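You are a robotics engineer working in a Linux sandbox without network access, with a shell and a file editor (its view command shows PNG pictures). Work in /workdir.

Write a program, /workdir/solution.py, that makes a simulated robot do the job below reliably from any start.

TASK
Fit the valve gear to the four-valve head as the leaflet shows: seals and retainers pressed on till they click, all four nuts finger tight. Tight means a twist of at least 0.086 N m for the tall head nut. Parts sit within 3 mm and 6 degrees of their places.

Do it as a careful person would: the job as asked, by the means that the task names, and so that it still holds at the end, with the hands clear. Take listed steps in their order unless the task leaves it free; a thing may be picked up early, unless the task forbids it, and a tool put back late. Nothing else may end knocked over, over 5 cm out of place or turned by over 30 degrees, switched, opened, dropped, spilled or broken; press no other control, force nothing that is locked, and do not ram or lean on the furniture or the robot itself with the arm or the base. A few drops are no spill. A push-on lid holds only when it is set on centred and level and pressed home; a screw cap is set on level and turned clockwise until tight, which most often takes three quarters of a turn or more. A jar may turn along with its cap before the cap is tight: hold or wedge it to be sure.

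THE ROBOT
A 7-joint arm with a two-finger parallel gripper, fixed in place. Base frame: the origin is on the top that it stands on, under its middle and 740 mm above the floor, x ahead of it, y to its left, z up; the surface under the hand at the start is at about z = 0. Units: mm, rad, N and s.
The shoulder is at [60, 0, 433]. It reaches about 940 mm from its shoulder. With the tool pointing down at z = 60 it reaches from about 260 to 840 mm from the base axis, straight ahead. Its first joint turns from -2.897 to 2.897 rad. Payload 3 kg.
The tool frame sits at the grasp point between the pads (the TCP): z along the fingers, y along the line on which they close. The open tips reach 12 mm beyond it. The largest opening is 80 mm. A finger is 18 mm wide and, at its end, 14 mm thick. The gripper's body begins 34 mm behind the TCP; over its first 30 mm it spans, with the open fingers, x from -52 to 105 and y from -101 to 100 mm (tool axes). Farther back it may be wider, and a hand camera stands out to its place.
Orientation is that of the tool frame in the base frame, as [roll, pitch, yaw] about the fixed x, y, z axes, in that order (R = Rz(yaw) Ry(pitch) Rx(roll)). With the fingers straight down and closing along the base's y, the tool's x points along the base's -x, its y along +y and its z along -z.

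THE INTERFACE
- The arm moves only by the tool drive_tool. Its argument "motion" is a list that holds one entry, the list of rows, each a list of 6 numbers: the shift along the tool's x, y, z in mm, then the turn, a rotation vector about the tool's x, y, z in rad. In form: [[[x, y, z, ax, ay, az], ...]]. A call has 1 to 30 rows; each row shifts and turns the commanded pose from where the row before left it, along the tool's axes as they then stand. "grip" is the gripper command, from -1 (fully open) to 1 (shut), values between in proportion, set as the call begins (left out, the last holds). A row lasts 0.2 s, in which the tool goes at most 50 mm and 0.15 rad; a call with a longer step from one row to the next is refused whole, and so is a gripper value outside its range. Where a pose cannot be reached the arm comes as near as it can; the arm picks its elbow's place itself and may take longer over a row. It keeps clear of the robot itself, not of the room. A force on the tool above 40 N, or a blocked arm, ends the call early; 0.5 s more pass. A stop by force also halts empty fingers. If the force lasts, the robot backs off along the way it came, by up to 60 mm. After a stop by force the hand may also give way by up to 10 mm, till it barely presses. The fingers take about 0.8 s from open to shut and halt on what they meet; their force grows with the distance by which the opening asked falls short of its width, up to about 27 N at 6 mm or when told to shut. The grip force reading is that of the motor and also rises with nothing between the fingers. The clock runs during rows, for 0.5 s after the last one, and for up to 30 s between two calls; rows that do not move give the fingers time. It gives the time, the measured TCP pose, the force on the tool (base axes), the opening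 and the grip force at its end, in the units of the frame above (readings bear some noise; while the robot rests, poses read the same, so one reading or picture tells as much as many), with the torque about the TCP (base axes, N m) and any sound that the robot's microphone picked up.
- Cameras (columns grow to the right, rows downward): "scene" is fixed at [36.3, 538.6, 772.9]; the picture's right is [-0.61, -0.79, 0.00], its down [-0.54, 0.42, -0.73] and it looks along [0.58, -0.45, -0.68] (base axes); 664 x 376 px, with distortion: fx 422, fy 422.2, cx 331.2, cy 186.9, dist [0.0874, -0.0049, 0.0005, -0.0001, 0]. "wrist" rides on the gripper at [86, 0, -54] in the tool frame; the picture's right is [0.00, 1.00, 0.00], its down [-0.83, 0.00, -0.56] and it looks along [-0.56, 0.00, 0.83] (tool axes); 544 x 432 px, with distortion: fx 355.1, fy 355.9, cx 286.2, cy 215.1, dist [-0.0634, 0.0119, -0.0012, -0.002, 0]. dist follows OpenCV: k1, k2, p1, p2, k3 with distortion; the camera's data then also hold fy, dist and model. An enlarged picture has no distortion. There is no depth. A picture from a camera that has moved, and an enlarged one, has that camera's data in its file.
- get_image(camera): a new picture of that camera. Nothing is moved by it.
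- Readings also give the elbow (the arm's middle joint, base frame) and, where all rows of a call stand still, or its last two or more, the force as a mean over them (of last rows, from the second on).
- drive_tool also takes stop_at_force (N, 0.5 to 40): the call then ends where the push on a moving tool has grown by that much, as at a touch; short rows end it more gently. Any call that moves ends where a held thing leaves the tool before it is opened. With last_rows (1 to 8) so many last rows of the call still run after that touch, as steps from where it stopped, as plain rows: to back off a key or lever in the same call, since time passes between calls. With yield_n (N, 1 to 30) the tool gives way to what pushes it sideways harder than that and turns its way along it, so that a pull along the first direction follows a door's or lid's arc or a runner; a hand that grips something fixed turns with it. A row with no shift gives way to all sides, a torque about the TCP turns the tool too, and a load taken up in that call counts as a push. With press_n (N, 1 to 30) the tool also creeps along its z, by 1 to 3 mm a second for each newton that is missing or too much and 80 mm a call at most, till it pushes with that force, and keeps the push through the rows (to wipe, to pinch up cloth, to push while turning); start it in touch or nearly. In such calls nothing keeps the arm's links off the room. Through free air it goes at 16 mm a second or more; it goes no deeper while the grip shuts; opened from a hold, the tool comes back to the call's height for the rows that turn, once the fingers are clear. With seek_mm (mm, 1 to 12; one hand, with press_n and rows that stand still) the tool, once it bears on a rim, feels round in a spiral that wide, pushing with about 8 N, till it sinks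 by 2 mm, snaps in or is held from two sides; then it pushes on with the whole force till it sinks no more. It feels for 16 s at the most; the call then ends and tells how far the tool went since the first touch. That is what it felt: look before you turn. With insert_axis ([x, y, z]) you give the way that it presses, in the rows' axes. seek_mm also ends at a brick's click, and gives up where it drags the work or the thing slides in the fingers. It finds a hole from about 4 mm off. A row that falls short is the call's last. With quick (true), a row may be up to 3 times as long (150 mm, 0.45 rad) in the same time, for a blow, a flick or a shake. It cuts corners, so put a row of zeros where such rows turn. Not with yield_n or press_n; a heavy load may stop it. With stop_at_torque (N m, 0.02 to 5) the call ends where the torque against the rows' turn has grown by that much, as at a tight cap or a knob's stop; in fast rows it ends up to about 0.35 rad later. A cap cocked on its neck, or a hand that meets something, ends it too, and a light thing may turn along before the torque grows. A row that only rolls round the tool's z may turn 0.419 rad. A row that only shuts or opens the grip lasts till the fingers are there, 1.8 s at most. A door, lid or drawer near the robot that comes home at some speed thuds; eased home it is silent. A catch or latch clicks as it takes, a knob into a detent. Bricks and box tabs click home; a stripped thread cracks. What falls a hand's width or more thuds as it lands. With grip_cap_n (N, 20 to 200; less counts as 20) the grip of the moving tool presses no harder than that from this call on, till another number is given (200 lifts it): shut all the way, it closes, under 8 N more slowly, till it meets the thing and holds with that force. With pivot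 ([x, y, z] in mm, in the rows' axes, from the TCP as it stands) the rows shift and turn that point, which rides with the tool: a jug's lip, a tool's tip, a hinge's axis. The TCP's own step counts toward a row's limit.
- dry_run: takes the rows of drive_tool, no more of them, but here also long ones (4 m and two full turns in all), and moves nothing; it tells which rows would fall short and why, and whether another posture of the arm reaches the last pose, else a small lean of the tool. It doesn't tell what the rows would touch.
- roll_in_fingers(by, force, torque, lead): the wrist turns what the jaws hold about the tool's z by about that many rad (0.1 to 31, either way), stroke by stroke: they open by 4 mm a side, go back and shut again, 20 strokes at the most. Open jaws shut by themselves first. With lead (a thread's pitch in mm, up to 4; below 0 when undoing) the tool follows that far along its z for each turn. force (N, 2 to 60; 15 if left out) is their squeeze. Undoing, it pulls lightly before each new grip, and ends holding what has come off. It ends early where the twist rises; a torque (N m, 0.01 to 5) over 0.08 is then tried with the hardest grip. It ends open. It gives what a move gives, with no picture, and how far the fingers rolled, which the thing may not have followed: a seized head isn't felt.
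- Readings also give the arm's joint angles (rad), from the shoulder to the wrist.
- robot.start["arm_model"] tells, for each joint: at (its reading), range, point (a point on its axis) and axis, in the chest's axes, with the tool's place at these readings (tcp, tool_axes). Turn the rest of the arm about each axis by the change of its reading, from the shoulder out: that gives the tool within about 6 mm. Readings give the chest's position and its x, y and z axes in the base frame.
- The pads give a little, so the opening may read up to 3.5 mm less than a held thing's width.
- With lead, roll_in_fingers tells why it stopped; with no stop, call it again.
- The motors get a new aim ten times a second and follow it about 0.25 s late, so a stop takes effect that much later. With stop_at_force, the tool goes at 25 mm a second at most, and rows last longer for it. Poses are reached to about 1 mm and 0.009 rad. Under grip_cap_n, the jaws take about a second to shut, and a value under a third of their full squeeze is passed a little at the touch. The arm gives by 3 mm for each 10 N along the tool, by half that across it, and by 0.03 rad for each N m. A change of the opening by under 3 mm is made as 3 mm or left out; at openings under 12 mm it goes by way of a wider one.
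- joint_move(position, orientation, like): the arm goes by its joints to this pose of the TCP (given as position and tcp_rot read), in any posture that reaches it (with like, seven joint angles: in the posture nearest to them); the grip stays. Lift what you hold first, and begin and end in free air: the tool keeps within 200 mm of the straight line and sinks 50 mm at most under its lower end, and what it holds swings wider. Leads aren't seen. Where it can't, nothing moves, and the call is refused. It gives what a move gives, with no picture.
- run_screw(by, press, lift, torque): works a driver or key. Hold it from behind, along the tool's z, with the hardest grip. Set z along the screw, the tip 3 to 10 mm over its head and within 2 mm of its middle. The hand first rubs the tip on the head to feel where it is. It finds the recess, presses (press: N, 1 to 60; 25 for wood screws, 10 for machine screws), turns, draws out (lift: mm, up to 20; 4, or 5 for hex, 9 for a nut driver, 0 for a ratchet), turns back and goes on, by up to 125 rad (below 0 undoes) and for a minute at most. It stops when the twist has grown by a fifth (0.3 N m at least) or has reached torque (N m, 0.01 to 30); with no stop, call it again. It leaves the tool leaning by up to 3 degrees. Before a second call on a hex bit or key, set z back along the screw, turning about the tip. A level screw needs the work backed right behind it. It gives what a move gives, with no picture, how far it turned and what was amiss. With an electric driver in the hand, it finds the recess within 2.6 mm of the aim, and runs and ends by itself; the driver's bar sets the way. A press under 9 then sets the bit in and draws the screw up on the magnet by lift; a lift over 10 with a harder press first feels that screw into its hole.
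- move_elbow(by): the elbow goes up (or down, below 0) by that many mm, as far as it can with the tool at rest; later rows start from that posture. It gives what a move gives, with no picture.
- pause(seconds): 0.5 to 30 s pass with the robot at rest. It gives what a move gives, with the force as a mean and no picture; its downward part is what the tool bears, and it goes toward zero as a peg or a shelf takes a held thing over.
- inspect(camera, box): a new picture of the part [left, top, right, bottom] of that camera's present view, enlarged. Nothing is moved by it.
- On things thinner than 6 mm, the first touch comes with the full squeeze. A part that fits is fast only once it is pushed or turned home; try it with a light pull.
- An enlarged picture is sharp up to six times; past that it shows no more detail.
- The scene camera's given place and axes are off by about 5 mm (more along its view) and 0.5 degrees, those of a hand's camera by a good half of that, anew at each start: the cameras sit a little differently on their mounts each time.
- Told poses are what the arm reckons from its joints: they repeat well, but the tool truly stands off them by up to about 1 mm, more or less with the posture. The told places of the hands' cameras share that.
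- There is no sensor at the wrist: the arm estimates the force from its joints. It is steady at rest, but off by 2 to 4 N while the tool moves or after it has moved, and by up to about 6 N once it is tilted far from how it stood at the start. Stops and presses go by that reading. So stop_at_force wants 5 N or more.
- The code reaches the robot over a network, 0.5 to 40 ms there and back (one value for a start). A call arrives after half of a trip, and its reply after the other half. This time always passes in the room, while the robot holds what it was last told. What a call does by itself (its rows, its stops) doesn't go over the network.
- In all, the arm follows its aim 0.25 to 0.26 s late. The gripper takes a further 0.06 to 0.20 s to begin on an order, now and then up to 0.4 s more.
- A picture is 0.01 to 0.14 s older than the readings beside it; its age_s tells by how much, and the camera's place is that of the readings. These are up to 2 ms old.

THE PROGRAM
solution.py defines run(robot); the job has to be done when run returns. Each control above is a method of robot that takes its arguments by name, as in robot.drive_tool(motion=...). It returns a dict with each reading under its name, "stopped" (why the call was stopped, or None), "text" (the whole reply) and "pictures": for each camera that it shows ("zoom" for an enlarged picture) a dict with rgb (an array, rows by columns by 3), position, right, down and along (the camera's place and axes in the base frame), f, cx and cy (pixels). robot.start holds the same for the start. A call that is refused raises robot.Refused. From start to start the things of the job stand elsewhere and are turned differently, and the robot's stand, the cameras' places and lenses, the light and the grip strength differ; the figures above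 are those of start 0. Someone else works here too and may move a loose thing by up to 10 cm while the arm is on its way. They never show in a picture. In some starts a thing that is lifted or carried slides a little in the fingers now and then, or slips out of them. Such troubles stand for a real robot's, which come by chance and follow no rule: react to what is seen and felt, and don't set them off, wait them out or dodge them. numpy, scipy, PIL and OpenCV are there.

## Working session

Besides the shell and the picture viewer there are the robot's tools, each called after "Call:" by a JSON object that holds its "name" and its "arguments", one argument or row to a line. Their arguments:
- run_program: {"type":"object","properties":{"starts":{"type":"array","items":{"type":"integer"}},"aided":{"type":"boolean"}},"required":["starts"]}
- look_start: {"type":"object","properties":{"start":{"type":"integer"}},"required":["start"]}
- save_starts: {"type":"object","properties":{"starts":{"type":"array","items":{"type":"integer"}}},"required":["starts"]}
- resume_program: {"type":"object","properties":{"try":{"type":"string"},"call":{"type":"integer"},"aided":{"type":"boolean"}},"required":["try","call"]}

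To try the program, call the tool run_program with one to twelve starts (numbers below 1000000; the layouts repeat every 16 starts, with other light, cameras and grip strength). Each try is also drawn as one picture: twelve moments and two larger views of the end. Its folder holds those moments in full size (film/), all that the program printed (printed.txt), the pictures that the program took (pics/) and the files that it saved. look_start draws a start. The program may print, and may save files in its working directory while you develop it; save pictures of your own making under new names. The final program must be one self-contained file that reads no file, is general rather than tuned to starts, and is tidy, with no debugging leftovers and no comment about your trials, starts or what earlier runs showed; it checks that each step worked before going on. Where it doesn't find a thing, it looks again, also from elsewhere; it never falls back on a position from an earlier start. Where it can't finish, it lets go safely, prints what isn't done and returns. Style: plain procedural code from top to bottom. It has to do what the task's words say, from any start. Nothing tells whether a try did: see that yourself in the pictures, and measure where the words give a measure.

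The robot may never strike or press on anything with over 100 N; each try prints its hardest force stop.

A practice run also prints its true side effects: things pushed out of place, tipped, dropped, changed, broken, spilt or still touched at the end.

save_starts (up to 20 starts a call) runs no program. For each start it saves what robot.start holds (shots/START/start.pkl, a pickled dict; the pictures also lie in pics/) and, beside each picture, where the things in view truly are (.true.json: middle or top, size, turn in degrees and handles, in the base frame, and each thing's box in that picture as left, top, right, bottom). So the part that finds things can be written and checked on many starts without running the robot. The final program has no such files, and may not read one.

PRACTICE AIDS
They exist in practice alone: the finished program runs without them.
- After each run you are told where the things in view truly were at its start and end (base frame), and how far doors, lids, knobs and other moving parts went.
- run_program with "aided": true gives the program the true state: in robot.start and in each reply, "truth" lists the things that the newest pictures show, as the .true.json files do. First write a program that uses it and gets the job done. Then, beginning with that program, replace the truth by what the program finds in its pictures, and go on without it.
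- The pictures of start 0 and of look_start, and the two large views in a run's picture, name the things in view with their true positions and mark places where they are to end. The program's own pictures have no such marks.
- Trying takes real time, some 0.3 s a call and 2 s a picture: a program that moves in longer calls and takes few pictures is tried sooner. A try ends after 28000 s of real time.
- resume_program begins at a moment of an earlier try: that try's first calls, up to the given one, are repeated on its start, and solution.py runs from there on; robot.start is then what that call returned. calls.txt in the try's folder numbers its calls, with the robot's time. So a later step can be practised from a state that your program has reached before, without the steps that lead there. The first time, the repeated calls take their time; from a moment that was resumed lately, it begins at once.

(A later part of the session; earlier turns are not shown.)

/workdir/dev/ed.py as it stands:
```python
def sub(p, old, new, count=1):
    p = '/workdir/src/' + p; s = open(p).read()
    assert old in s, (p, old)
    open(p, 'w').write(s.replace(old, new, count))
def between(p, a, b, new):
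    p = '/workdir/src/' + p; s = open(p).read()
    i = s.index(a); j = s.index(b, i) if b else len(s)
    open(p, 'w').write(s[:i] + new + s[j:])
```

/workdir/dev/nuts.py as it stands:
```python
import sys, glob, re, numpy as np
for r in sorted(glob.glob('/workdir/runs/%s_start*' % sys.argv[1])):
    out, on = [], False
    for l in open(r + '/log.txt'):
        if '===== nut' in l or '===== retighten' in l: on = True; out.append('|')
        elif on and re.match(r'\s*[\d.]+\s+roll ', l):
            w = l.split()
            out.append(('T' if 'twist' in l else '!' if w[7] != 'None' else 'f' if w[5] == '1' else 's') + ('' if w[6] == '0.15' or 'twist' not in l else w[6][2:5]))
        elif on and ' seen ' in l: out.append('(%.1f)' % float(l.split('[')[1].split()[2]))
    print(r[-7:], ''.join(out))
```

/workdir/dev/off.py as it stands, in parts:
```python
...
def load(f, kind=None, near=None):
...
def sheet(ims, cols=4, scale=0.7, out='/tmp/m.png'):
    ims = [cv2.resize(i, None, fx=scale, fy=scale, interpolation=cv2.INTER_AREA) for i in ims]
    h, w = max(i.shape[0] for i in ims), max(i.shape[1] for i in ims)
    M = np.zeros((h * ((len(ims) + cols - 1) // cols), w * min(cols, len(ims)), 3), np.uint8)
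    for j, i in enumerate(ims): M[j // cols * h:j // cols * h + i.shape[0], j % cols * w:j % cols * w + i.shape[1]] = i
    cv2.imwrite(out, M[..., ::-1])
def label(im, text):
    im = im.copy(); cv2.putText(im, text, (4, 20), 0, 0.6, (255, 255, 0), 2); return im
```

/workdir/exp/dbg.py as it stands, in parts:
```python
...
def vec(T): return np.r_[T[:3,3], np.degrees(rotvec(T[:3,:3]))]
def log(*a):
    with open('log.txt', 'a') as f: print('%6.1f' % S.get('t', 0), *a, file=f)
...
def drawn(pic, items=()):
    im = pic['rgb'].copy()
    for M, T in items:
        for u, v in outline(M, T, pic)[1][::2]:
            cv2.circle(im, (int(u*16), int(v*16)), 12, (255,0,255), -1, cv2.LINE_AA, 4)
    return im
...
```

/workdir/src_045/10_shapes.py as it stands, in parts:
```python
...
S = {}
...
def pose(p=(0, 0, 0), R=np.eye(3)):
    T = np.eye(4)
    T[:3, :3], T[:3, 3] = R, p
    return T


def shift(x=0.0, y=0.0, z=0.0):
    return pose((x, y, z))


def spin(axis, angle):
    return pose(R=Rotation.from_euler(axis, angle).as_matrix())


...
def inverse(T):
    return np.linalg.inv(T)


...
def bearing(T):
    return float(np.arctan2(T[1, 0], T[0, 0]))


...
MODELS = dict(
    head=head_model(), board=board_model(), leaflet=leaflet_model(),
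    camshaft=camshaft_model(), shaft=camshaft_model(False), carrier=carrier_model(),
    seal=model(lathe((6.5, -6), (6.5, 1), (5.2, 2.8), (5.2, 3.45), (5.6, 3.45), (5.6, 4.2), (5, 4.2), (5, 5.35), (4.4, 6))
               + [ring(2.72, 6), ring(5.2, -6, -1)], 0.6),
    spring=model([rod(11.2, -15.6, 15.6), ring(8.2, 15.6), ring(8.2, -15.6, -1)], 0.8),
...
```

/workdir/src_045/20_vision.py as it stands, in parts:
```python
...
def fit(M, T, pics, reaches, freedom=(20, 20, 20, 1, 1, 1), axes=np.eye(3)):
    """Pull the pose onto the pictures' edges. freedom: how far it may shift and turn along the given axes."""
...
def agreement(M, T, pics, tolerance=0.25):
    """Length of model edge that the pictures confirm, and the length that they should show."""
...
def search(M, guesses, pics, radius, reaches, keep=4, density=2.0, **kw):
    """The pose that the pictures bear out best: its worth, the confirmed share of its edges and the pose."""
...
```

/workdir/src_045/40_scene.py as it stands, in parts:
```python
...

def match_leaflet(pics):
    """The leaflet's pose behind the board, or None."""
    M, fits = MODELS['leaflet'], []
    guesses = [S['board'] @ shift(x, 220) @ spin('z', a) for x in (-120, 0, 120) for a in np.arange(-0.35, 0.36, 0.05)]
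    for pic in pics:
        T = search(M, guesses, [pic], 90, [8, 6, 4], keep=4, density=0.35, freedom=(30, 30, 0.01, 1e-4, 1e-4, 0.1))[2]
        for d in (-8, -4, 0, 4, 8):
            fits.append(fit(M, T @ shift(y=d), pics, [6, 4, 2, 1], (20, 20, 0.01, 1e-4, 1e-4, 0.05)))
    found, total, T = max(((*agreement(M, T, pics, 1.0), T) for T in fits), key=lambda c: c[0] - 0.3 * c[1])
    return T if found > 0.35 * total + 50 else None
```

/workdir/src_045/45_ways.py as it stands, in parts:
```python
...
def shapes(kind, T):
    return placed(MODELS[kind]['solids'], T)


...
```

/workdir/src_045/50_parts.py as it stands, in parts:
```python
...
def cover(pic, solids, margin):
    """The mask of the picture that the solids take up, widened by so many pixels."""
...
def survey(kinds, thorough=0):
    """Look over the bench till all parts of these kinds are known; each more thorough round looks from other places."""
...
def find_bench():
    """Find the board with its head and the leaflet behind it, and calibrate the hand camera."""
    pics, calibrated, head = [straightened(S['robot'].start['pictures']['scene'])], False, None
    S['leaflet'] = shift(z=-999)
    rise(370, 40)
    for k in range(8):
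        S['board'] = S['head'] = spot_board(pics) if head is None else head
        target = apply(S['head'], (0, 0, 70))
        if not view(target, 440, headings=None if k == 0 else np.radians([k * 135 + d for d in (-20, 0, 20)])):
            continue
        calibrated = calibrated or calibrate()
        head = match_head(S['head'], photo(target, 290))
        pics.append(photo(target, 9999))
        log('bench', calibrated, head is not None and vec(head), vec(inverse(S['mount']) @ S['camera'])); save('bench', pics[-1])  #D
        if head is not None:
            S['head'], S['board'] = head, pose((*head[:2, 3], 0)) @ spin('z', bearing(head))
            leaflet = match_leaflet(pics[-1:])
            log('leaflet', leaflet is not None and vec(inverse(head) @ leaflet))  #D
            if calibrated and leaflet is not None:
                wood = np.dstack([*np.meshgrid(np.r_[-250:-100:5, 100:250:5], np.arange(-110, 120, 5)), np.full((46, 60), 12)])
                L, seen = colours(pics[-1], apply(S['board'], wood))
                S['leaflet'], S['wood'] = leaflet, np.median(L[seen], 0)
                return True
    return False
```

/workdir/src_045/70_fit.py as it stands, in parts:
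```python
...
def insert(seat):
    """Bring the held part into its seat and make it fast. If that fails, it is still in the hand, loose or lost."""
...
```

```bash
cd /workdir; cat src/20_vision.py; cat src/45_ways.py | sed -n 1,70p
```

```text
# ---------------------------------------------------------------- matching models to pictures

def project(pic, P):
    c = (np.atleast_2d(P) - pic['T'][:3, 3]) @ pic['T'][:3, :3]
    return c[:, :2] / np.maximum(c[:, 2:], 1) * pic['f'] + pic['c'], c[:, 2]


def sight(pic, uv):
    uv = np.atleast_2d(uv)
    return unit(np.c_[(uv - pic['c']) / pic['f'], np.ones(len(uv))] @ pic['T'][:3, :3].T)


def at_height(pic, uv, z):
    d, eye = sight(pic, uv), pic['T'][:3, 3]
    return eye + d * ((z - eye[2]) / d[:, 2])[:, None]


def hidden(P, eye, solids, slack=0.12):
    out = np.zeros(len(P), bool)
    rays = unit(P - eye)
    for planes, corners in solids:
        corners = unit(corners - eye)
        centre = unit(corners.mean(0))
        spread = (corners @ centre).min()
        i = np.flatnonzero(~out & ((rays @ centre >= spread) | (spread < 0.1)))
        if len(i):
            a, b = P[i] @ planes[:, :3].T - planes[:, 3] + slack, planes[:, :3] @ eye - planes[:, 3] + slack
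            t = a / (a - b + 1e-12)
            out[i] = np.maximum(np.where(a > b, t, 0).max(1), 0) < np.minimum(np.where(a < b, t, 1).min(1), 1)
    return out


def showing(M, T, pic):
    """Indices of the model's edge points that this picture should show."""
    eye = apply(inverse(T), pic['T'][:3, 3])
    d = eye - M['P']
    f1, f2 = np.sum(M['N1'] * d, 1) > 0, np.sum(M['N2'] * d, 1) > 0
    i = np.flatnonzero(np.where(M['sharp'], f1 | f2, f1 != f2))
    uv, z = project(pic, apply(T, M['P'][i]))
    i = i[np.all((uv > 3) & (uv < np.array(pic['rgb'].shape[1::-1]) - 4), 1) & (z > 20)]
    i = i[~hidden(M['P'][i], eye, M['solids'])]
    return i[~hidden(apply(T, M['P'][i]), pic['T'][:3, 3], pic['screens'])]


def outline(M, T, pic):
    """The edge points that show: place, pixel, normal in the picture, length in mm and pixels per mm."""
    i = showing(M, T, pic)
    X = apply(T, M['P'][i])
    uv, z = project(pic, X)
    t = project(pic, X + M['D'][i] @ T[:3, :3].T * 0.01)[0] - uv
    scale = pic['f'] / np.maximum(z, 1)
    return X, uv, unit(t[:, ::-1] * (1, -1)), np.linalg.norm(t, axis=1) * 100 / scale, scale


def sample(image, uv):
    uv = uv.astype(np.float32)
    return cv2.remap(image, uv[..., 0], uv[..., 1], cv2.INTER_LINEAR, borderMode=cv2.BORDER_REPLICATE)


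def snap(pic, uv, n, reach):
    """Offset along each normal to the likeliest edge within reach (pixels), and how clear that edge is."""
    step = max(reach / 7, 0.5)
    k = np.arange(-12, 13) * step
    side = n[:, None, ::-1] * (1, -1) * max(step, 1.0)
    grid = uv[:, None] + n[:, None] * k[:, None]
    key = ('blurred', round(step * 0.8))
    if key not in pic:
        pic[key] = cv2.GaussianBlur(pic['rgb'].astype(np.float32), (0, 0), max(key[1], 0.7))
    a, b, c = (sample(pic[key], grid + side * s) for s in (-1, 0, 1))
    m = (a + b + c) / 3
    across = np.linalg.norm(m[:, 2:] - m[:, :-2], axis=2)
    along = np.linalg.norm(a - c, axis=2)[:, 1:-1] * min(step, 1.0)
    g = (np.maximum(across - along, 0) / (m[:, 1:-1].mean(2) + 25) / min(step, 1.0))[:, 1:-1]
    peak = (across[:, 1:-1] >= across[:, 2:]) & (across[:, 1:-1] >= across[:, :-2])
    clear = peak * g ** 2 / (g ** 2 + 0.07 ** 2)
    j = (clear * (g + 1e-6) ** 0.25 * np.exp(-(k[2:-2] / reach) ** 2)).argmax(1)
    r = np.arange(len(j))
    left, top, right = across[r, j], across[r, j + 1], across[r, j + 2]
    return k[j + 2] + step * np.clip(0.5 * (left - right) / (left - 2 * top + right - 1e-9), -0.5, 0.5), clear[r, j]


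def fit(M, T, pics, reaches, freedom=(20, 20, 20, 1, 1, 1), axes=np.eye(3)):
    """Pull the pose onto the pictures' edges. freedom: how far it may shift and turn along the given axes."""
    total, prior = np.zeros(6), 1 / np.array(freedom, float) ** 2
    for reach in reaches:
        terms = []
        for pic in pics:
            X, uv, n, length, scale = outline(M, T, pic)
            if len(X) >= 5:
                span = max(reach * np.median(scale), 1.5)
                off, clear = snap(pic, uv, n, span)
                g = np.c_[n, -np.sum(n * (uv - pic['c']), 1) / pic['f']] @ pic['T'][:3, :3].T
                terms.append((np.c_[g @ axes, np.cross(X - T[:3, 3], g) @ axes], off / scale, 0.45 * span / scale,
                              clear * length / (0.2 ** 2 + (1.5 / scale) ** 2 + (0.5 * reach) ** 2)))
        if not terms:
            break
        J, e, tolerance, weight = map(np.concatenate, zip(*terms))
        d = np.zeros(6)
        for soft in (2, 1.4, 1, 1):
            w = weight / (1 + ((e - J @ d) / tolerance / soft) ** 2) ** 2
            d = np.linalg.solve(J.T * w @ J + np.diag(prior), J.T * w @ e - prior * total)
        total += d
        T = pose(T[:3, 3] + axes @ d[:3], twist(axes @ d[3:]) @ T[:3, :3])
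    return T


def agreement(M, T, pics, tolerance=0.25):
    """Length of model edge that the pictures confirm, and the length that they should show."""
    found = total = 0.0
    for pic in pics:
        X, uv, n, length, scale = outline(M, T, pic)
        if len(X) >= 5:
            span = max(tolerance * np.median(scale), 1.0)
            off, clear = snap(pic, uv, n, span * 1.5)
            found += np.sum(length * clear * np.exp(-0.5 * (off / span) ** 2))
            total += length.sum()
    return found, total + 1e-6


def grain(pic, shrink):
    """Edge directions (as doubled angles) of the picture, shrunk by that factor."""
    key = ('grain', shrink)
    if key not in pic:
        image = cv2.resize(pic['rgb'].astype(np.float32), None, fx=1 / shrink, fy=1 / shrink, interpolation=cv2.INTER_AREA)
        image = cv2.GaussianBlur(np.log(image + 25), (0, 0), 0.7)
        gx, gy = cv2.Sobel(image, -1, 1, 0, scale=0.25), cv2.Sobel(image, -1, 0, 1, scale=0.25)
        xx, yy, xy = (gx * gx).sum(2), (gy * gy).sum(2), (gx * gy).sum(2)
        pic[key] = np.dstack([xx - yy, 2 * xy]) / (xx + yy + 0.12 ** 2)[..., None]
        if 'blank' in pic:
            pic[key][cv2.resize(pic['blank'].astype(np.uint8), xx.shape[::-1]) > 0] = 0
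    return pic[key]


def slide(M, T, pic, radius, density=2.0):
    """The best level shift of this pose within the radius, by matching edge directions, with its worth."""
    X, uv, n, length, scale = outline(M, T, pic)
    if len(X) < 10:
        return -1e9, T
    k = max(1.0, round(np.median(scale) / density * 2) / 2)
    q = (uv + 0.5) / k - 0.5
    r = int(radius * np.median(scale) / k) + 1
    lo = np.floor(q.min(0)).astype(int)
    size = np.ceil(q.max(0)).astype(int) - lo + 2
    stamp = np.zeros((size[1], size[0], 2), np.float32)
    i = np.round(q - lo).astype(int)
    np.add.at(stamp, (i[:, 1], i[:, 0]), np.c_[n[:, 0] ** 2 - n[:, 1] ** 2, 2 * n[:, 0] * n[:, 1]] * length[:, None])
    area = cv2.warpAffine(grain(pic, k), np.float32([[1, 0, r - lo[0]], [0, 1, r - lo[1]]]), tuple(map(int, size + 2 * r)),
                          flags=cv2.INTER_NEAREST)
    _, best, _, at = cv2.minMaxLoc(cv2.matchTemplate(area, stamp, cv2.TM_CCORR))
    moved = project(pic, T[:3, 3])[0] + (np.array(at) - r) * k
    return best - 0.25 * length.sum(), pose(at_height(pic, moved, T[2, 3])[0], T[:3, :3])


def search(M, guesses, pics, radius, reaches, keep=4, density=2.0, **kw):
    """The pose that the pictures bear out best: its worth, the confirmed share of its edges and the pose."""
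    ranked = sorted((slide(M, T, pics[0], radius, density) for T in guesses), key=lambda c: -c[0])
    out = []
    for _, T in ranked[:keep]:
        T = fit(M, slide(M, T, pics[0], radius / 2, density)[1], pics, reaches, **kw)
        found, total = agreement(M, T, pics, reaches[-1])
        out.append((found - 0.4 * total, found / total, T))
    return max(out, key=lambda c: c[0])


# ---------------------------------------------------------------- keeping clear

def shapes(kind, T):
    return placed(MODELS[kind]['solids'], T)


def fitted_shapes(but=None):
    return [solid for kind, seat in S['fitted'] if seat is not but for solid in shapes(kind, S['head'] @ seat)]


def loose_shapes(but=None):
    return [solid for thing in S['things'] if thing is not but for solid in shapes(thing['kind'], thing['T'])]


def fixtures(but=None):
    """The solids of all that stands higher than the board and stays where it is."""
    return shapes('head', S['head']) + placed(RIM, S['head']) + shapes('leaflet', S['leaflet']) + STAND + fitted_shapes(but)


def obstacles(but=None):
    """All known solids, but for one loose thing or the part in one seat."""
    return fixtures(but) + shapes('board', S['board']) + loose_shapes(but)


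def relief(solids, centre, half, cell, wider, higher):
    """A height map of the table with the solids on it, each made wider and higher by a margin."""
    n = int(half / cell)
    corner = np.asarray(centre[:2]) - n * cell
    heights = np.full((2 * n + 1,) * 2, higher, np.float32)
    for planes, corners in solids:
        lo = np.maximum((corners.min(0)[:2] - 1.5 * wider - corner) / cell, 0).astype(int)
        hi = np.minimum((corners.max(0)[:2] + 1.5 * wider - corner) / cell + 2, 2 * n + 1).astype(int)
        if np.all(hi > lo):
            nx, ny, nz, d = planes.T
            x, y = (corner[k] + cell * np.arange(lo[k], hi[k]) for k in (0, 1))
            room = d + wider * np.hypot(nx, ny) + higher * np.abs(nz) - x[:, None, None] * nx - y[:, None] * ny
            up = nz > -1e-4
            top, bottom = (room[..., up] / np.maximum(nz[up], 1e-4)).min(2), (room[..., ~up] / nz[~up]).max(2)
            patch = heights[lo[0]:hi[0], lo[1]:hi[1]]
            np.maximum(patch, np.where(top > bottom, top, -99), out=patch, casting='unsafe')
    return heights, corner, cell


def above(chart, P):
    heights, corner, cell = chart
    i = np.clip((P[..., :2] - corner) / cell + 0.5, 0, len(heights) - 1).astype(np.int16)
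    return P[..., 2] - heights[i[..., 0], i[..., 1]]


def headroom(chart, tools, points):
    """How high each tool pose keeps these points of the tool over a height map."""
    chunks = [tools[i:i + 100] for i in range(0, len(tools), 100)]
    return np.concatenate([above(chart, points @ T[:, :3, :3].transpose(0, 2, 1) + T[:, None, :3, 3]).min(1) for T in chunks] + [[]])


def surface(solids, spacing):
    """Points all over the solids' surfaces."""
    out = []
    for planes, corners in solids:
        axes = [np.linspace(a, b, int((b - a) / spacing) + 2) for a, b in zip(corners.min(0), corners.max(0))]
        grid = np.stack(np.meshgrid(*axes), -1).reshape(-1, 3)
        depth = (grid @ planes[:, :3].T - planes[:, 3]).max(1)
        out += [grid[(depth < 1e-6) & (depth > -0.6 * spacing)], corners]
    return np.concatenate(out)


def hand_points(gap, spacing):
    """The fingers, the hand's body, its camera and the wrist as points in the tool frame."""
    camera = [(25, -46), (74, -60), (100, -47), (115, -70), (92, -89), (25, -89)]
    bulk = [block(-24, 24, -104, 104, -50, -32), block(-34, 34, -104, 104, -108, -50), block(-55, -24, -20, 20, -88, -44.5),
```

```bash
cd /workdir/dev; ls ../runs/*/d*_bench.pkl | wc -l; cat > t_leaf.py <<'EOF'
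from off import *
import time
TR={0:(-44,200,-7),1:(60,224,12),2:(-97,209,2),3:(25,217,-4),4:(-38,191,0),5:(-110,211,-5),6:(-89,210,7),7:(18,224,-7),8:(-89,222,-4),9:(-61,188,2),10:(28,217,-11),11:(29,182,-2),12:(16,185,-4),13:(-88,193,-3),14:(-37,190,-3),15:(55,217,-7)}
def cases():
    for f in sorted(glob.glob('/workdir/runs/0[2-4]*/d*_bench.pkl')):
        run=f.split('/')[-2]
        if not os.path.exists('/workdir/runs/%s/survey.pkl'%run): continue
        pic,_=load(f)
        D=pickle.load(open('/workdir/runs/%s/survey.pkl'%run,'rb'))
        S['head']=D['head']; S['board']=pose((*D['head'][:2,3],0))@spin('z',bearing(D['head'])); S['leaflet']=shift(z=-999)
        x,y,a=TR[int(run.split('start')[1])%16]
        yield f,pic,S['board']@shift(x,y)@spin('z',np.radians(a))
if __name__=='__main__':
    M=MODELS['leaflet']; ims=[]
    for f,pic,T0 in cases():
        t=time.time(); T=match_leaflet([pic]); t=time.time()-t
        T1=fit(M,T0,[pic],[4,2,1],(20,20,0.01,1e-4,1e-4,0.05))
        d=vec(inverse(T0)@T)[[0,1,5]] if T is not None else None
        bad = d is None or np.abs(d).max()>8
        if bad or '-v' in sys.argv: print(f.split('/',3)[-1], d, T is not None and np.round(agreement(M,T,[pic],1.0)), np.round(agreement(M,T1,[pic],1.0)), round(t,1))
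        if bad: ims.append(label(drawn(pic,[(M,T if T is not None else T1)]),f.split('/')[-2]))
    if ims: sheet(ims[:12],4,0.6)
EOF
python3 t_leaf.py
```

```text
115
033_start18/d0005_001_bench.pkl [43.98  4.65 -0.41] [628. 724.] [582. 693.] 0.2
045_start88/d0004_001_bench.pkl [ -6.98 -90.03   4.05] [ 588. 1110.] [584. 737.] 0.2
```

View /tmp/m.png

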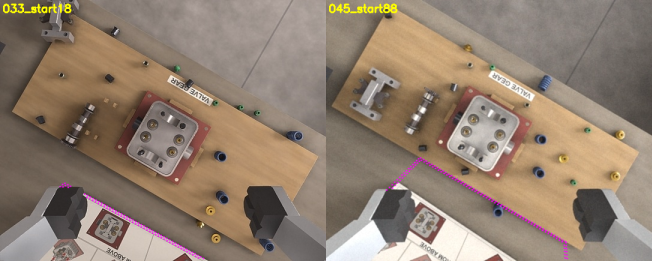

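```bash
cd /workdir; cat > /tmp/e.py <<'EOF'
import sys; sys.path.insert(0, '/workdir/dev')
from ed import *
between('40_scene.py', "def match_leaflet", None, '''def match_leaflet(pic):
    """The leaflet's pose behind the board, or None. One of its sides has to show, as well as its foot."""
    M, pic = MODELS['leaflet'], {**pic, 'blank': cover(pic, shapes('board', S['board']), 8)}
    guesses = [S['board'] @ shift(x, 220) @ spin('z', a) for x in (-120, 0, 120) for a in np.arange(-0.35, 0.36, 0.05)]
    T = search(M, guesses, [pic], 90, [8, 6, 4], keep=4, density=0.35, freedom=(30, 30, 0.01, 1e-4, 1e-4, 0.1))[2]
    fits = [fit(M, T @ shift(y=d), [pic], [6, 4, 2, 1], (20, 20, 0.01, 1e-4, 1e-4, 0.05)) for d in (-8, -4, 0, 4, 8)]
    found, total, T = max(((*agreement(M, T, [pic], 1.0), T) for T in fits), key=lambda c: c[0] - 0.3 * c[1])
    lack = [np.dot(agreement(M, T @ shift(x), [pic], 1.0), (-1, 1)) for x in (-12, 0, 12)]
    log('  leaflet fit', round(found), round(total), np.round(lack))  #D
    clear = found > 0.45 * total + 50 and min(lack[0], lack[2]) > lack[1] + 10
    return T if clear and (inverse(S['board']) @ T)[1, 3] > 150 else None


''')
sub('50_parts.py', "match_leaflet(pics[-1:])", "match_leaflet(pics[-1])")
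EOF
python3 /tmp/e.py; ./mk.sh debug; cd dev; cat > t_leaf2.py <<'EOF'
from t_leaf import *
M=MODELS['leaflet']; L=[]
P.log=lambda *a: L.append(a)
for f,pic,T0 in cases():
    T=match_leaflet(pic)
    d=vec(inverse(T0)@T)[[0,1,5]].round() if T is not None else None
    _,found,total,lack=L[-1]
    m=min(lack[0],lack[2])-lack[1]
    if d is None or np.abs(d).max()>6 or m<25 or found/total<0.65: print(f.split('/')[-2], d, found,total,round(found/total,2),lack-lack[1])
EOF
python3 t_leaf2.py
```

```text
2012 solution.py
033_start16 [0. 0. 0.] 656 1024 0.64 [131.   0. 217.]
033_start18 None 628 724 0.87 [-28.   0. 122.]
033_start20 [3. 4. 1.] 708 1256 0.56 [211.   0. 166.]
034_start36 [-2.  2. -2.] 714 1177 0.61 [148.   0. 163.]
035_start36 [-2.  1. -2.] 712 1178 0.6 [143.   0. 163.]
035_start52 [ 1. -0. -0.] 723 1188 0.61 [118.   0. 179.]
045_start88 None 623 775 0.8 [  1.   0. 228.]
```

```bash
cd /workdir/dev; cat > t_leaf3.py <<'EOF'
from t_leaf import *
M=MODELS['leaflet']; ims=[]
for f,pic,T0 in cases():
    if '045_start88' in f or '033_start18' in f:
        pic = {**pic, 'blank': cover(pic, shapes('board', S['board']), 8)}
        guesses = [S['board'] @ shift(x, 220) @ spin('z', a) for x in (-120, 0, 120) for a in np.arange(-0.35, 0.36, 0.05)]
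        T = search(M, guesses, [pic], 90, [8, 6, 4], keep=4, density=0.35, freedom=(30, 30, 0.01, 1e-4, 1e-4, 0.1))[2]
        print(vec(inverse(T0)@T))
        ims+=[drawn(pic,[(M,T)]),drawn(pic,[(M,T0)])]
sheet(ims,2,1.0)
EOF
python3 t_leaf3.py
```

```text
[44.01  4.66  0.   -0.    0.   -0.37]
[ 5.71  2.5  -0.    0.   -0.   -0.78]
```

View /tmp/m.png

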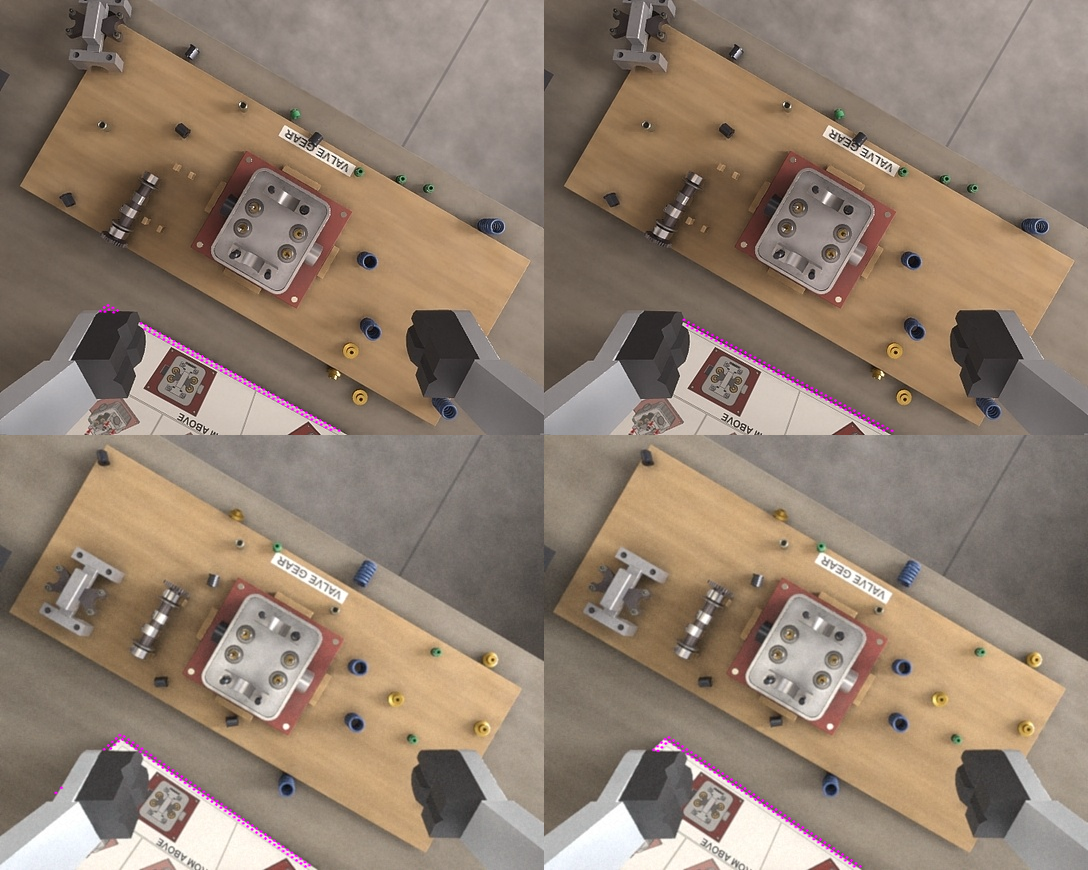

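```bash
cd /workdir; cat > /tmp/e.py <<'EOF'
import sys; sys.path.insert(0, '/workdir/dev')
from ed import *
sub('50_parts.py', """            leaflet = match_leaflet(pics[-1])
""", """            S['leaflet'], leaflet = S['board'] @ shift(y=200), match_leaflet(pics[-1])  # keep off its side till it is found
""")
EOF
python3 /tmp/e.py; ./mk.sh debug; for s in runs/045_*; do echo "$s slip $(grep -c SLIP $s/log.txt) takef $(grep -c 'TAKE FAILED' $s/log.txt) aimf $(grep -c 'AIM FAILED' $s/log.txt) insf $(grep -c 'INSERT FAILED' $s/log.txt) blk $(grep -c BLOCKED $s/log.txt) seek $(grep -c 'SEEK [sdrn]' $s/log.txt) blocked $(grep -c 'was blocked' $s/log.txt) 40N $(grep -c 'passed its limit' $s/log.txt) drag $(grep -c ' drag ' $s/log.txt) shove $(grep -c ' shove ' $s/log.txt) thud $(grep -c thud $s/log.txt) crack $(grep -c crack $s/log.txt)"; done; python3 dev/nuts.py 045 | tail -15; python3 dev/seals.py 045 6 | tail
```

```text
2012 solution.py
runs/045_start80 slip 6 takef 0 aimf 0 insf 0 blk 0 seek 6 blocked 0 40N 0 drag 0 shove 0 thud 0 crack 0
runs/045_start81 slip 0 takef 2 aimf 0 insf 0 blk 0 seek 0 blocked 0 40N 0 drag 0 shove 0 thud 0 crack 0
runs/045_start82 slip 5 takef 0 aimf 0 insf 0 blk 0 seek 5 blocked 1 40N 0 drag 0 shove 0 thud 0 crack 0
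runs/045_start83 slip 4 takef 0 aimf 1 insf 0 blk 5 seek 2 blocked 0 40N 0 drag 0 shove 3 thud 0 crack 0
runs/045_start84 slip 0 takef 0 aimf 0 insf 0 blk 0 seek 0 blocked 0 40N 0 drag 0 shove 0 thud 0 crack 0
runs/045_start85 slip 0 takef 1 aimf 1 insf 0 blk 0 seek 1 blocked 2 40N 0 drag 0 shove 0 thud 0 crack 0
runs/045_start86 slip 0 takef 0 aimf 0 insf 0 blk 0 seek 0 blocked 0 40N 0 drag 0 shove 0 thud 0 crack 0
runs/045_start87 slip 0 takef 1 aimf 0 insf 0 blk 0 seek 0 blocked 1 40N 0 drag 0 shove 0 thud 0 crack 0
runs/045_start88 slip 0 takef 0 aimf 0 insf 0 blk 0 seek 1 blocked 0 40N 0 drag 0 shove 0 thud 0 crack 0
runs/045_start89 slip 3 takef 2 aimf 1 insf 0 blk 3 seek 4 blocked 0 40N 1 drag 5 shove 0 thud 0 crack 0
runs/045_start90 slip 0 takef 0 aimf 0 insf 0 blk 0 seek 0 blocked 0 40N 0 drag 0 shove 0 thud 0 crack 0
runs/045_start91 slip 0 takef 0 aimf 0 insf 0 blk 0 seek 0 blocked 0 40N 0 drag 0 shove 0 thud 0 crack 0
start80 |(6.5)(3.9)(2.2)(1.2)ffTT(1.1)|(-1.9)(6.6)(3.9)(1.7)(1.1)ffTsT135(0.5)|(6.6)(3.9)(1.7)(1.2)ffsT135T135(0.8)|(6.6)(3.8)(2.1)(1.1)ffTT(0.6)|TT|TT|TsT135|TT
start81 |(6.7)(4.0)(1.6)(1.3)fffTT(0.7)|(6.6)(4.0)(1.8)(1.1)ffTsT135(0.9)|(6.4)(3.6)(1.6)(1.4)ffffTT(0.8)|(5.9)(4.1)(1.8)(1.1)ffTT(0.3)|TT|TsT135|TT|TT
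start82 |(5.6)(3.5)(1.7)(1.0)ffffTT(0.3)|(5.9)(3.5)(1.9)(1.1)fffffTT(0.0)|(5.9)(3.6)(1.6)(1.2)ffffsT135T135(0.4)|(6.1)(3.7)(1.9)(1.2)fffTT(0.8)|TT|TT|TT|TT
start83 |(5.9)(3.8)(1.8)(1.4)ffTT(0.6)|(6.0)(3.7)(1.9)(1.3)fffTT(0.6)|(6.3)(3.8)(1.9)(1.5)(0.8)fTT(0.6)|(6.4)(3.9)(1.8)(1.2)ffTT(0.6)|TT|TT|sT135T135|TT
start84 |(6.1)(3.4)(1.7)(1.5)fffffTT(0.6)|(6.4)(3.8)(2.1)(0.9)ffTT(0.5)|(6.0)(3.4)(1.7)(1.2)ffffsT135T135(0.3)|(5.8)(3.2)(1.6)(1.3)fffffTT(-0.0)|TT|TT|TT|TT
start85 |(5.9)(3.5)(1.8)(0.9)ffffTT(0.3)|(6.3)(3.5)(1.9)(1.1)fffffTT(0.3)|(5.9)(3.5)(1.9)(1.3)ffffTT(0.0)|(5.9)(3.4)(1.9)(1.5)ffffTT(0.3)|TT|TT|TT|TT
start86 |(5.9)(3.4)(2.0)(1.3)ffffsT135T135(0.2)|(6.0)(3.3)(1.6)(1.3)fffffTT(0.2)|(5.8)(3.5)(1.8)(1.1)ffffTT(0.2)|(5.8)(3.5)(1.3)ffffffTT(0.2)|TT|TT|TsT135|TT
start87 |(5.6)(2.9)(1.5)fffffffffTT(-0.1)|(5.7)(3.5)(1.4)fffffffTT(0.1)|(5.4)(3.1)(1.7)(0.9)fffffTsT135(-0.0)|(5.6)(3.2)(1.8)(1.1)fffffTT(0.1)|TT|TT|TT|TT
start88 
start89 |(5.4)(2.9)(1.7)(0.8)fffffsT135T135(-0.1)|(5.3)(2.7)(1.8)(1.0)ffffffTT(-0.1)|(5.3)(3.0)(1.4)ffffffffTT(-0.4)|(5.6)(2.7)(1.7)(0.9)fffffffTT(-0.2)|TT|sT135T135|sT135T135|TT
start90 |(6.1)(3.1)(2.1)(1.0)fffffsT135T135(-0.3)|(5.8)(2.7)(2.3)(0.9)ffffTT(0.3)|(5.5)(3.1)(1.5)ffffffffTT(0.4)|(5.8)(3.5)(1.6)(1.3)fffffTT(0.2)|TT|TT|TT|TsT135
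start91 |(6.2)(4.0)(1.5)(1.5)fffTT(0.8)|(6.4)(3.7)(2.1)(1.2)ffTT(0.7)|(6.2)(3.9)(1.8)(1.4)ffTT(0.6)|(6.6)(4.2)(1.9)(1.2)ffTT(0.7)|TT|TT|TT|TT
045_start82 L2.3/2 L0.6/2 L0.4/2 L1.9/1 snap L0.5/2 || L2.5/1 L0.9/1 L1.1/2 L1.8/1 L1.9/1 snap L0.7/1 || L3.3/2 L-0.2/3 L0.1/3 L1.6/2 snap || L2.8/1 L-0.2/1 L0.4/1 L1.8/1 L2.0/1 L1.8/0 snap
045_start83 L3.6/1 L2.8/4 L0.1/3 L1.3/5 L1.8/0 L1.9/0 snap L0.6/1 || L2.9/6 L0.2/1 L0.0/1 L1.8/1 snap L0.6/0 || L2.2/2 L0.4/2 L0.1/2 L1.5/2 snap || L3.4/1 L0.1/3 L0.2/3 L1.7/2 L1.6/3 snap
045_start84 L3.1/1 L0.1/1 L0.0/1 L1.6/4 snap || L3.3/2 L0.3/0 L0.0/2 L2.0/1 L2.0/1 snap L0.6/0 || L2.1/1 L0.8/0 L0.5/2 L1.7/0 L1.7/1 L1.7/2 snap || L2.3/0 L0.7/0 L0.7/1 L1.9/1 L1.9/4 L1.9/3 snap
045_start85 L3.0/1 L-0.1/2 L0.6/0 L1.8/2 L1.8/3 snap L0.3/2 || FAIL || L2.7/8 L0.0/1 L-0.4/1 L1.7/2 snap L0.9/1 || L3.2/1 L0.3/1 L0.3/1 L1.7/1 L1.8/2 L1.6/1 snap || L3.1/0 L0.5/1 L0.6/2 L1.6/0 snap
045_start86 L2.7/1 L-0.3/1 L0.5/1 L1.8/1 L1.6/6 snap || L2.6/1 L0.1/1 L0.5/1 L1.8/1 L1.8/1 L1.8/2 snap || L3.5/0 L-0.6/1 L0.0/1 L1.6/1 snap || L3.5/2 L0.8/0 L0.4/2 L1.4/0 snap
045_start87 L3.1/5 L-0.1/4 L-0.3/5 snap L0.5/4 || L2.7/4 L0.2/3 L0.9/2 L1.7/2 snap || L3.4/10 L-0.0/3 L-0.1/2 L1.5/2 snap || L3.3/3 L-0.3/3 L-0.8/3 L1.6/3 snap
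045_start88 L2.3/3 L0.4/3 L0.6/3 L1.5/4 snap || L3.0/2 L0.2/2 L0.4/2 L1.4/4 snap || L2.4/2 L-0.0/3 L1.5/3 L1.5/3 snap || L2.2/3 L0.1/2 L1.0/2 L1.5/6 snap
045_start89 L2.8/1 L0.4/2 L-0.3/1 L1.8/1 snap L0.9/1 || L3.6/1 L0.9/1 L0.7/3 L1.9/2 L1.9/2 snap L0.8/1 || SLIP || L3.2/1 L0.3/1 L0.1/2 snap L0.5/2 || L3.3/9 L0.2/1 L0.1/1 L1.9/2 snap L0.9/1
045_start90 L2.9/0 L-0.5/3 L0.1/2 L2.0/1 L2.0/3 snap L0.7/1 || L3.4/2 L0.1/2 L-0.0/1 L2.0/2 L1.9/3 L2.0/1 snap || L3.4/0 L-0.1/1 L0.0/1 L1.8/1 snap L0.9/1 || L2.8/1 L0.1/1 L0.4/1 L1.6/1 snap
045_start91 L3.6/1 L0.5/1 L0.6/0 L2.2/0 snap L1.1/1 || L3.9/1 L-0.4/2 L0.5/2 L2.4/1 snap L1.1/2 || L3.6/1 L0.5/3 L0.9/2 L2.4/1 snap L1.2/1 || L4.1/0 L-0.3/2 L0.2/1 L2.5/1 snap L1.7/1 L1.2/1
```

```bash
cd /workdir; grep -h -B2 -A2 'was blocked' runs/045_start8[257]/log.txt | cut -c1-330; echo; grep -h -B3 -A3 'passed its limit' runs/045_start89/log.txt | cut -c1-200; echo; grep -h SLIP runs/045_*/log.txt | cut -c1-100
```

```text
1112.9   gap 11.6 of 10
1114.2   place [-209.08   69.66   19.54   25.84  -10.82 -132.15]
1119.4     ! p [751.8 142.5  44. ] F [-2.1 -0.7  0.8] gap 11.4 STOP stopped in row 13: the arm was blocked (forearm on something outside); the commanded pose is now the measured one {'the forearm leant on something, up to 41 N': '', 'hardest press of base, trunk or arm so far': '40 N'}
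1128.3   examine retainer 73 0.8 [746.53 141.37  18.  ] [ -3.89  -1.11 -11.4 ] 0
1128.3   plan 0.0 width 13 tool z [ 0. -0. -1.] G [ 0.   0.  14.2] direct
--
1807.3   gap 14.2 of 14.5
1808.6   place [-254.23   40.87   20.4    10.11   -1.32 -134.75]
1814.0     ! p [742.7 169.4  43.9] F [-3.   0.1 -1.3] gap 14.2 STOP stopped in row 8: the arm was blocked (forearm on something outside); the commanded pose is now the measured one {'the forearm leant on something, up to 45 N': '', 'hardest press of base, trunk or arm so far': '44 N'}
1822.6   examine nut 53 0.81 [732.96 161.04  18.5 ] [-17.51 -10.47 -19.69] 90
1822.6   plan 5.33 width 14.5 tool z [ 0.49  0.07 -0.87] G [ 0. -0.  9.] set 50
1828.3   hover 0.87 [ 0.23 -0.04  0.01] 90
1831.0     ! p [733.8 163.8  48.7] F [-1.7 -0.2 -0.7] gap 22.6 STOP stopped in row 4: the arm was blocked (forearm on something outside); the commanded pose is now the measured one {'the forearm leant on something, up to 46 N': '', 'hardest press of base, trunk or arm so far': '45 N'}
1832.2   miss [-15.98   2.49 -16.65  -0.11  -0.83  -0.09]
1832.2   TAKE FAILED
--
1135.3   plan 5.23 width 14.5 tool z [-0.74 -0.19 -0.64] G [-4.  0.  9.] set -32
1143.0   hover 0.89 [-0.11 -0.35  0.  ] 90
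1145.8     ! p [ 146.8 -654.1   35.6] F [ 0.7  2.5 -0.4] gap 22.6 STOP stopped in row 7: the arm was blocked (forearm on something outside); the commanded pose is now the measured one {'the forearm leant on something, up to 34 N': ''}
1147.9   miss [ 5.16 -5.24 -6.7   0.35 -0.2   0.7 ]
1147.9   TAKE FAILED

 934.3     strayed True
 934.3     swing 0.1 [ 0.25  0.41 -0.52  2.38  0.7   0.68 -0.49] [-0.36  0.35  0.06  2.42  0.36  0.57 -0.26]
 936.8   hover 0.84 [0.67 0.17 0.  ] 0
 942.4     ! p [ 496.8 -118.5   99.9] F [1.6 0.3 2.6] gap 23.0 STOP stopped in row 4: the force on the tool passed its limit at 40 N (the readings are from after the stop); the commanded pose is now t
 943.6   miss [  2.15   2.26 -13.08  -0.12  -0.06  -0.16]
 943.6   TAKE FAILED
 944.5   drag 0.0 9 1 -14 [  0.59 -14.42  90.   166.3   68.88  -0.  ] [-0. -0. 12.  1.]

 711.8 SLIP since 5.3 at [-211.16   -4.39   57.19]
 842.2 SLIP since 2.4 at [-242.06   82.93   56.62]
 863.9 SLIP since 2.6 at [-244.07   87.42   56.84]
1160.6 SLIP since 4.2 at [264.78  50.25  53.93]
1577.4 SLIP since 3.6 at [ 66.92 -59.17 131.21]
2188.4 SLIP since 4.6 at [232.63 -87.51  44.87]
 600.7 SLIP since 5.0 at [-275.94  -97.86   68.8 ]
 750.1 SLIP since 4.6 at [-101.65    7.22   67.97]
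 831.1 SLIP since 8.8 at [ 28.2   15.58 134.46]
 915.0 SLIP since 2.8 at [136.55 -65.29  68.99]
2170.0 SLIP since 9.9 at [205.04  -9.99 111.75]
 562.7 SLIP since 3.0 at [-157.55 -101.17   67.89]
 928.0 SLIP since 3.9 at [ 62.8   15.56 146.51]
1023.8 SLIP since 2.5 at [122.68   1.46  73.92]
1055.1 SLIP since 5.4 at [280.79 -76.62  68.72]
 259.6 SLIP since 2.4 at [-212.17   54.8    57.74]
 528.4 SLIP since 2.9 at [-148.95  -74.25   67.45]
 757.5 SLIP since 8.0 at [ 14.96 -16.17 132.19]
```

```bash
cd /workdir; sed -n 70,164p src/45_ways.py
```

```text
    bulk = [block(-24, 24, -104, 104, -50, -32), block(-34, 34, -104, 104, -108, -50), block(-55, -24, -20, 20, -88, -44.5),
            loft(*([(x, y, z) for x, z in camera[1:5]] for y in (-18, 18))), block(24, 90, -18, 18, -92, -58),
            block(-52, 52, -90, 52, -150, -108)]
    return np.r_[surface(hand_solids(gap)[1:], spacing), surface([piece[1:] for piece in bulk], 4 + 1.5 * spacing)]


def reachable(tools):
    """Joint angles for the tool poses, and a price for each: low for an easy posture, endless where there is none."""
    Q, ok = postures(tools)
    _, _, joints, _ = forward(Q)
    arm = np.stack([joints[:, 6], joints[:, 5]] + [joints[:, 5] * k + joints[:, 3] * (1 - k) for k in (0.8, 0.6, 0.4)], 1)
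    ok &= above(relief(shapes('leaflet', S['leaflet']) + STAND[:1], (300, 0), 1000, 20, 70, 70), arm).min(1) > 0
    lo, hi = S['arm']['range'].T
    room = np.minimum(Q - lo, hi - Q)
    room[:, 3] = np.minimum(room[:, 3], Q[:, 3] - 0.62)
    price = (np.maximum(0.45 - room, 0) ** 2).sum(1) * 8 + 0.3 * np.abs(Q[:, 2]) + 0.1 * np.abs(Q[:, 4])
    price += 4 * np.maximum(np.abs(Q[:, 4]) - Q[:, 5] - 0.9, 0)  # a wrist that is straight and rolled may flip over
    return Q, np.where(ok & (room[:, 3] > 0), price, np.inf)


def swing(goal, chart, points):
    """Go to a pose by the joints, into its usual posture. On the way the shoulder lifts the hand clear of the height map."""
    (Q,), (price,) = reachable(goal)
    for lift in np.arange(0, 0.8, 0.1) if price < 6 else ():
        via = (S['joints'] + Q) / 2 - (0, lift, 0, 0, 0, 0, 0)
        p, R, _, _ = forward(np.r_[np.linspace(S['joints'], via, 20), np.linspace(via, Q, 20)])
        way = np.array([pose(*step) for step in zip(p + np.linspace(S['tool'][:3, 3] - p[0], 0, 40), R)])
        if headroom(chart, way, points).min() > -5:
            log('    swing', round(lift, 1), S['joints'], Q)  #D
            return (not lift or by_joints(way[20], via)) and by_joints(goal, Q)
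    log('    NO SWING', S['joints'], Q)  #D
    return False


def arrived(goal):
    return apart(S['tool'], goal) < 5 and askew(S['tool'], goal) < 0.04


def travel(goal, gap=None):
    """Go to a pose, or to the nearest height above it, hopping over whatever is in the way. A part is carried low."""
    Q = postures(goal)[0][0]
    steps = int(max(np.abs(Q - S['joints']).max() / 0.08, apart(goal, S['aim']) / 20)) + 2
    share = np.linspace(0, 1, steps)[:, None]
    p, R, _, _ = forward(S['joints'] + share * (Q - S['joints']))
    p += (1 - share) * (S['aim'][:3, 3] - p[0]) + share * (goal[:3, 3] - p[-1])
    p[:, 2:] = (1 - share) * p[0, 2] + share * p[-1, 2]
    points, held = hand_points(80 if gap else S['gap'], 7), S['held']
    if held:
        points = np.r_[points, surface(shapes(held['kind'], held['G']), 7)]
        p[1:-1, 2] = min(p[0, 2], p[-1, 2])
    way = np.array([S['aim']] + [pose(*step) for step in zip(p[1:-1], R[1:-1])] + [goal])
    heights, corner, cell = relief(obstacles(), (p[0] + p[-1]) / 2, apart(way[0], goal) + 300, 4, 12, 10)
    unseen = 36 if any(kind == 'carrier' for kind, _ in S['fitted']) else 52  # the top of a part that has been moved
    chart = np.maximum(heights, unseen), corner, cell
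    need = p[:, 2] + np.maximum(-headroom(chart, way, points), 0)
    steps_off = np.abs(np.arange(steps) - np.arange(steps)[:, None])
    way[:, 2, 3] = (need - 25 * np.maximum(steps_off - (need > p[:, 2]), 0)).max(1)
    if not rise(way[0, 2, 3], 25):
        return False
    verdict = S['robot'].dry_run(motion=[rows_along(way[np.linspace(0, steps - 1, min(steps, 30)).astype(int)])])['text']
    if 'short' in verdict: log('    dry', steps, verdict[:30], verdict[verdict.find('(') - 12:])  #D
    if 'another posture' in verdict:
        moved = swing(way[-1], chart, points) and (gap is None or jaws(gap))
    else:
        moved = drive(*way[1:], gap=gap)
    strayed = np.abs(Q - S['joints']).max() > (2 if held or way[-1, 2, 3] < 120 else 0.6)
    if moved and S['held'] is held and (strayed or not arrived(way[-1])):
        log('    strayed', arrived(way[-1]))  #D
        swing(way[-1], chart, points)
    S['aim'] = blend(S['aim'], S['tool'], 0.25)
    return moved and S['held'] is held and arrived(way[-1])


def vantage(target, distance, unlike=(0, 0, -1), by=0.0, headings=None):
    """An easy tool pose from which the camera has a free view of the target, so far off the given direction."""
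    headings = np.radians(np.arange(0, 360, 15)) if headings is None else headings
    options = [(h, t, k) for h in headings for t in (-0.25, 0, 0.2, 0.4, 0.59, 0.8) for k in (1, 1.35)]
    tools = np.array([viewpoint(target, h, t, distance * k) for h, t, k in options])
    cameras, solids = tools @ S['camera'], fixtures()
    Q, price = reachable(tools)
    price += [3 * abs(angle(C[:3, 2], unlike) - by) + 3 * (k - 1) for C, (_, _, k) in zip(cameras, options)]
    price += 0.25 * np.abs(Q - S['joints']).max(1)
    price[headroom(relief(obstacles(), target, 500, 4, 15, 15), tools, hand_points(80, 7)) < 0] = np.inf
    around = np.asarray(target) + level(circle(12, n=6), 0)
    for i in np.argsort(price)[:60]:
        price[i] += hidden(around, cameras[i, :3, 3], [s for s in solids if (s[0][:, :3] @ target - s[0][:, 3]).max() > 14]).sum()
    return tools[price.argmin()] if np.isfinite(price.min()) else None


def view(target, distance, **wishes):
    """Bring the camera to where it sees the target."""
    goal = vantage(target, distance, **wishes)
    return goal is not None and travel(goal, None if S['held'] else 80)
```

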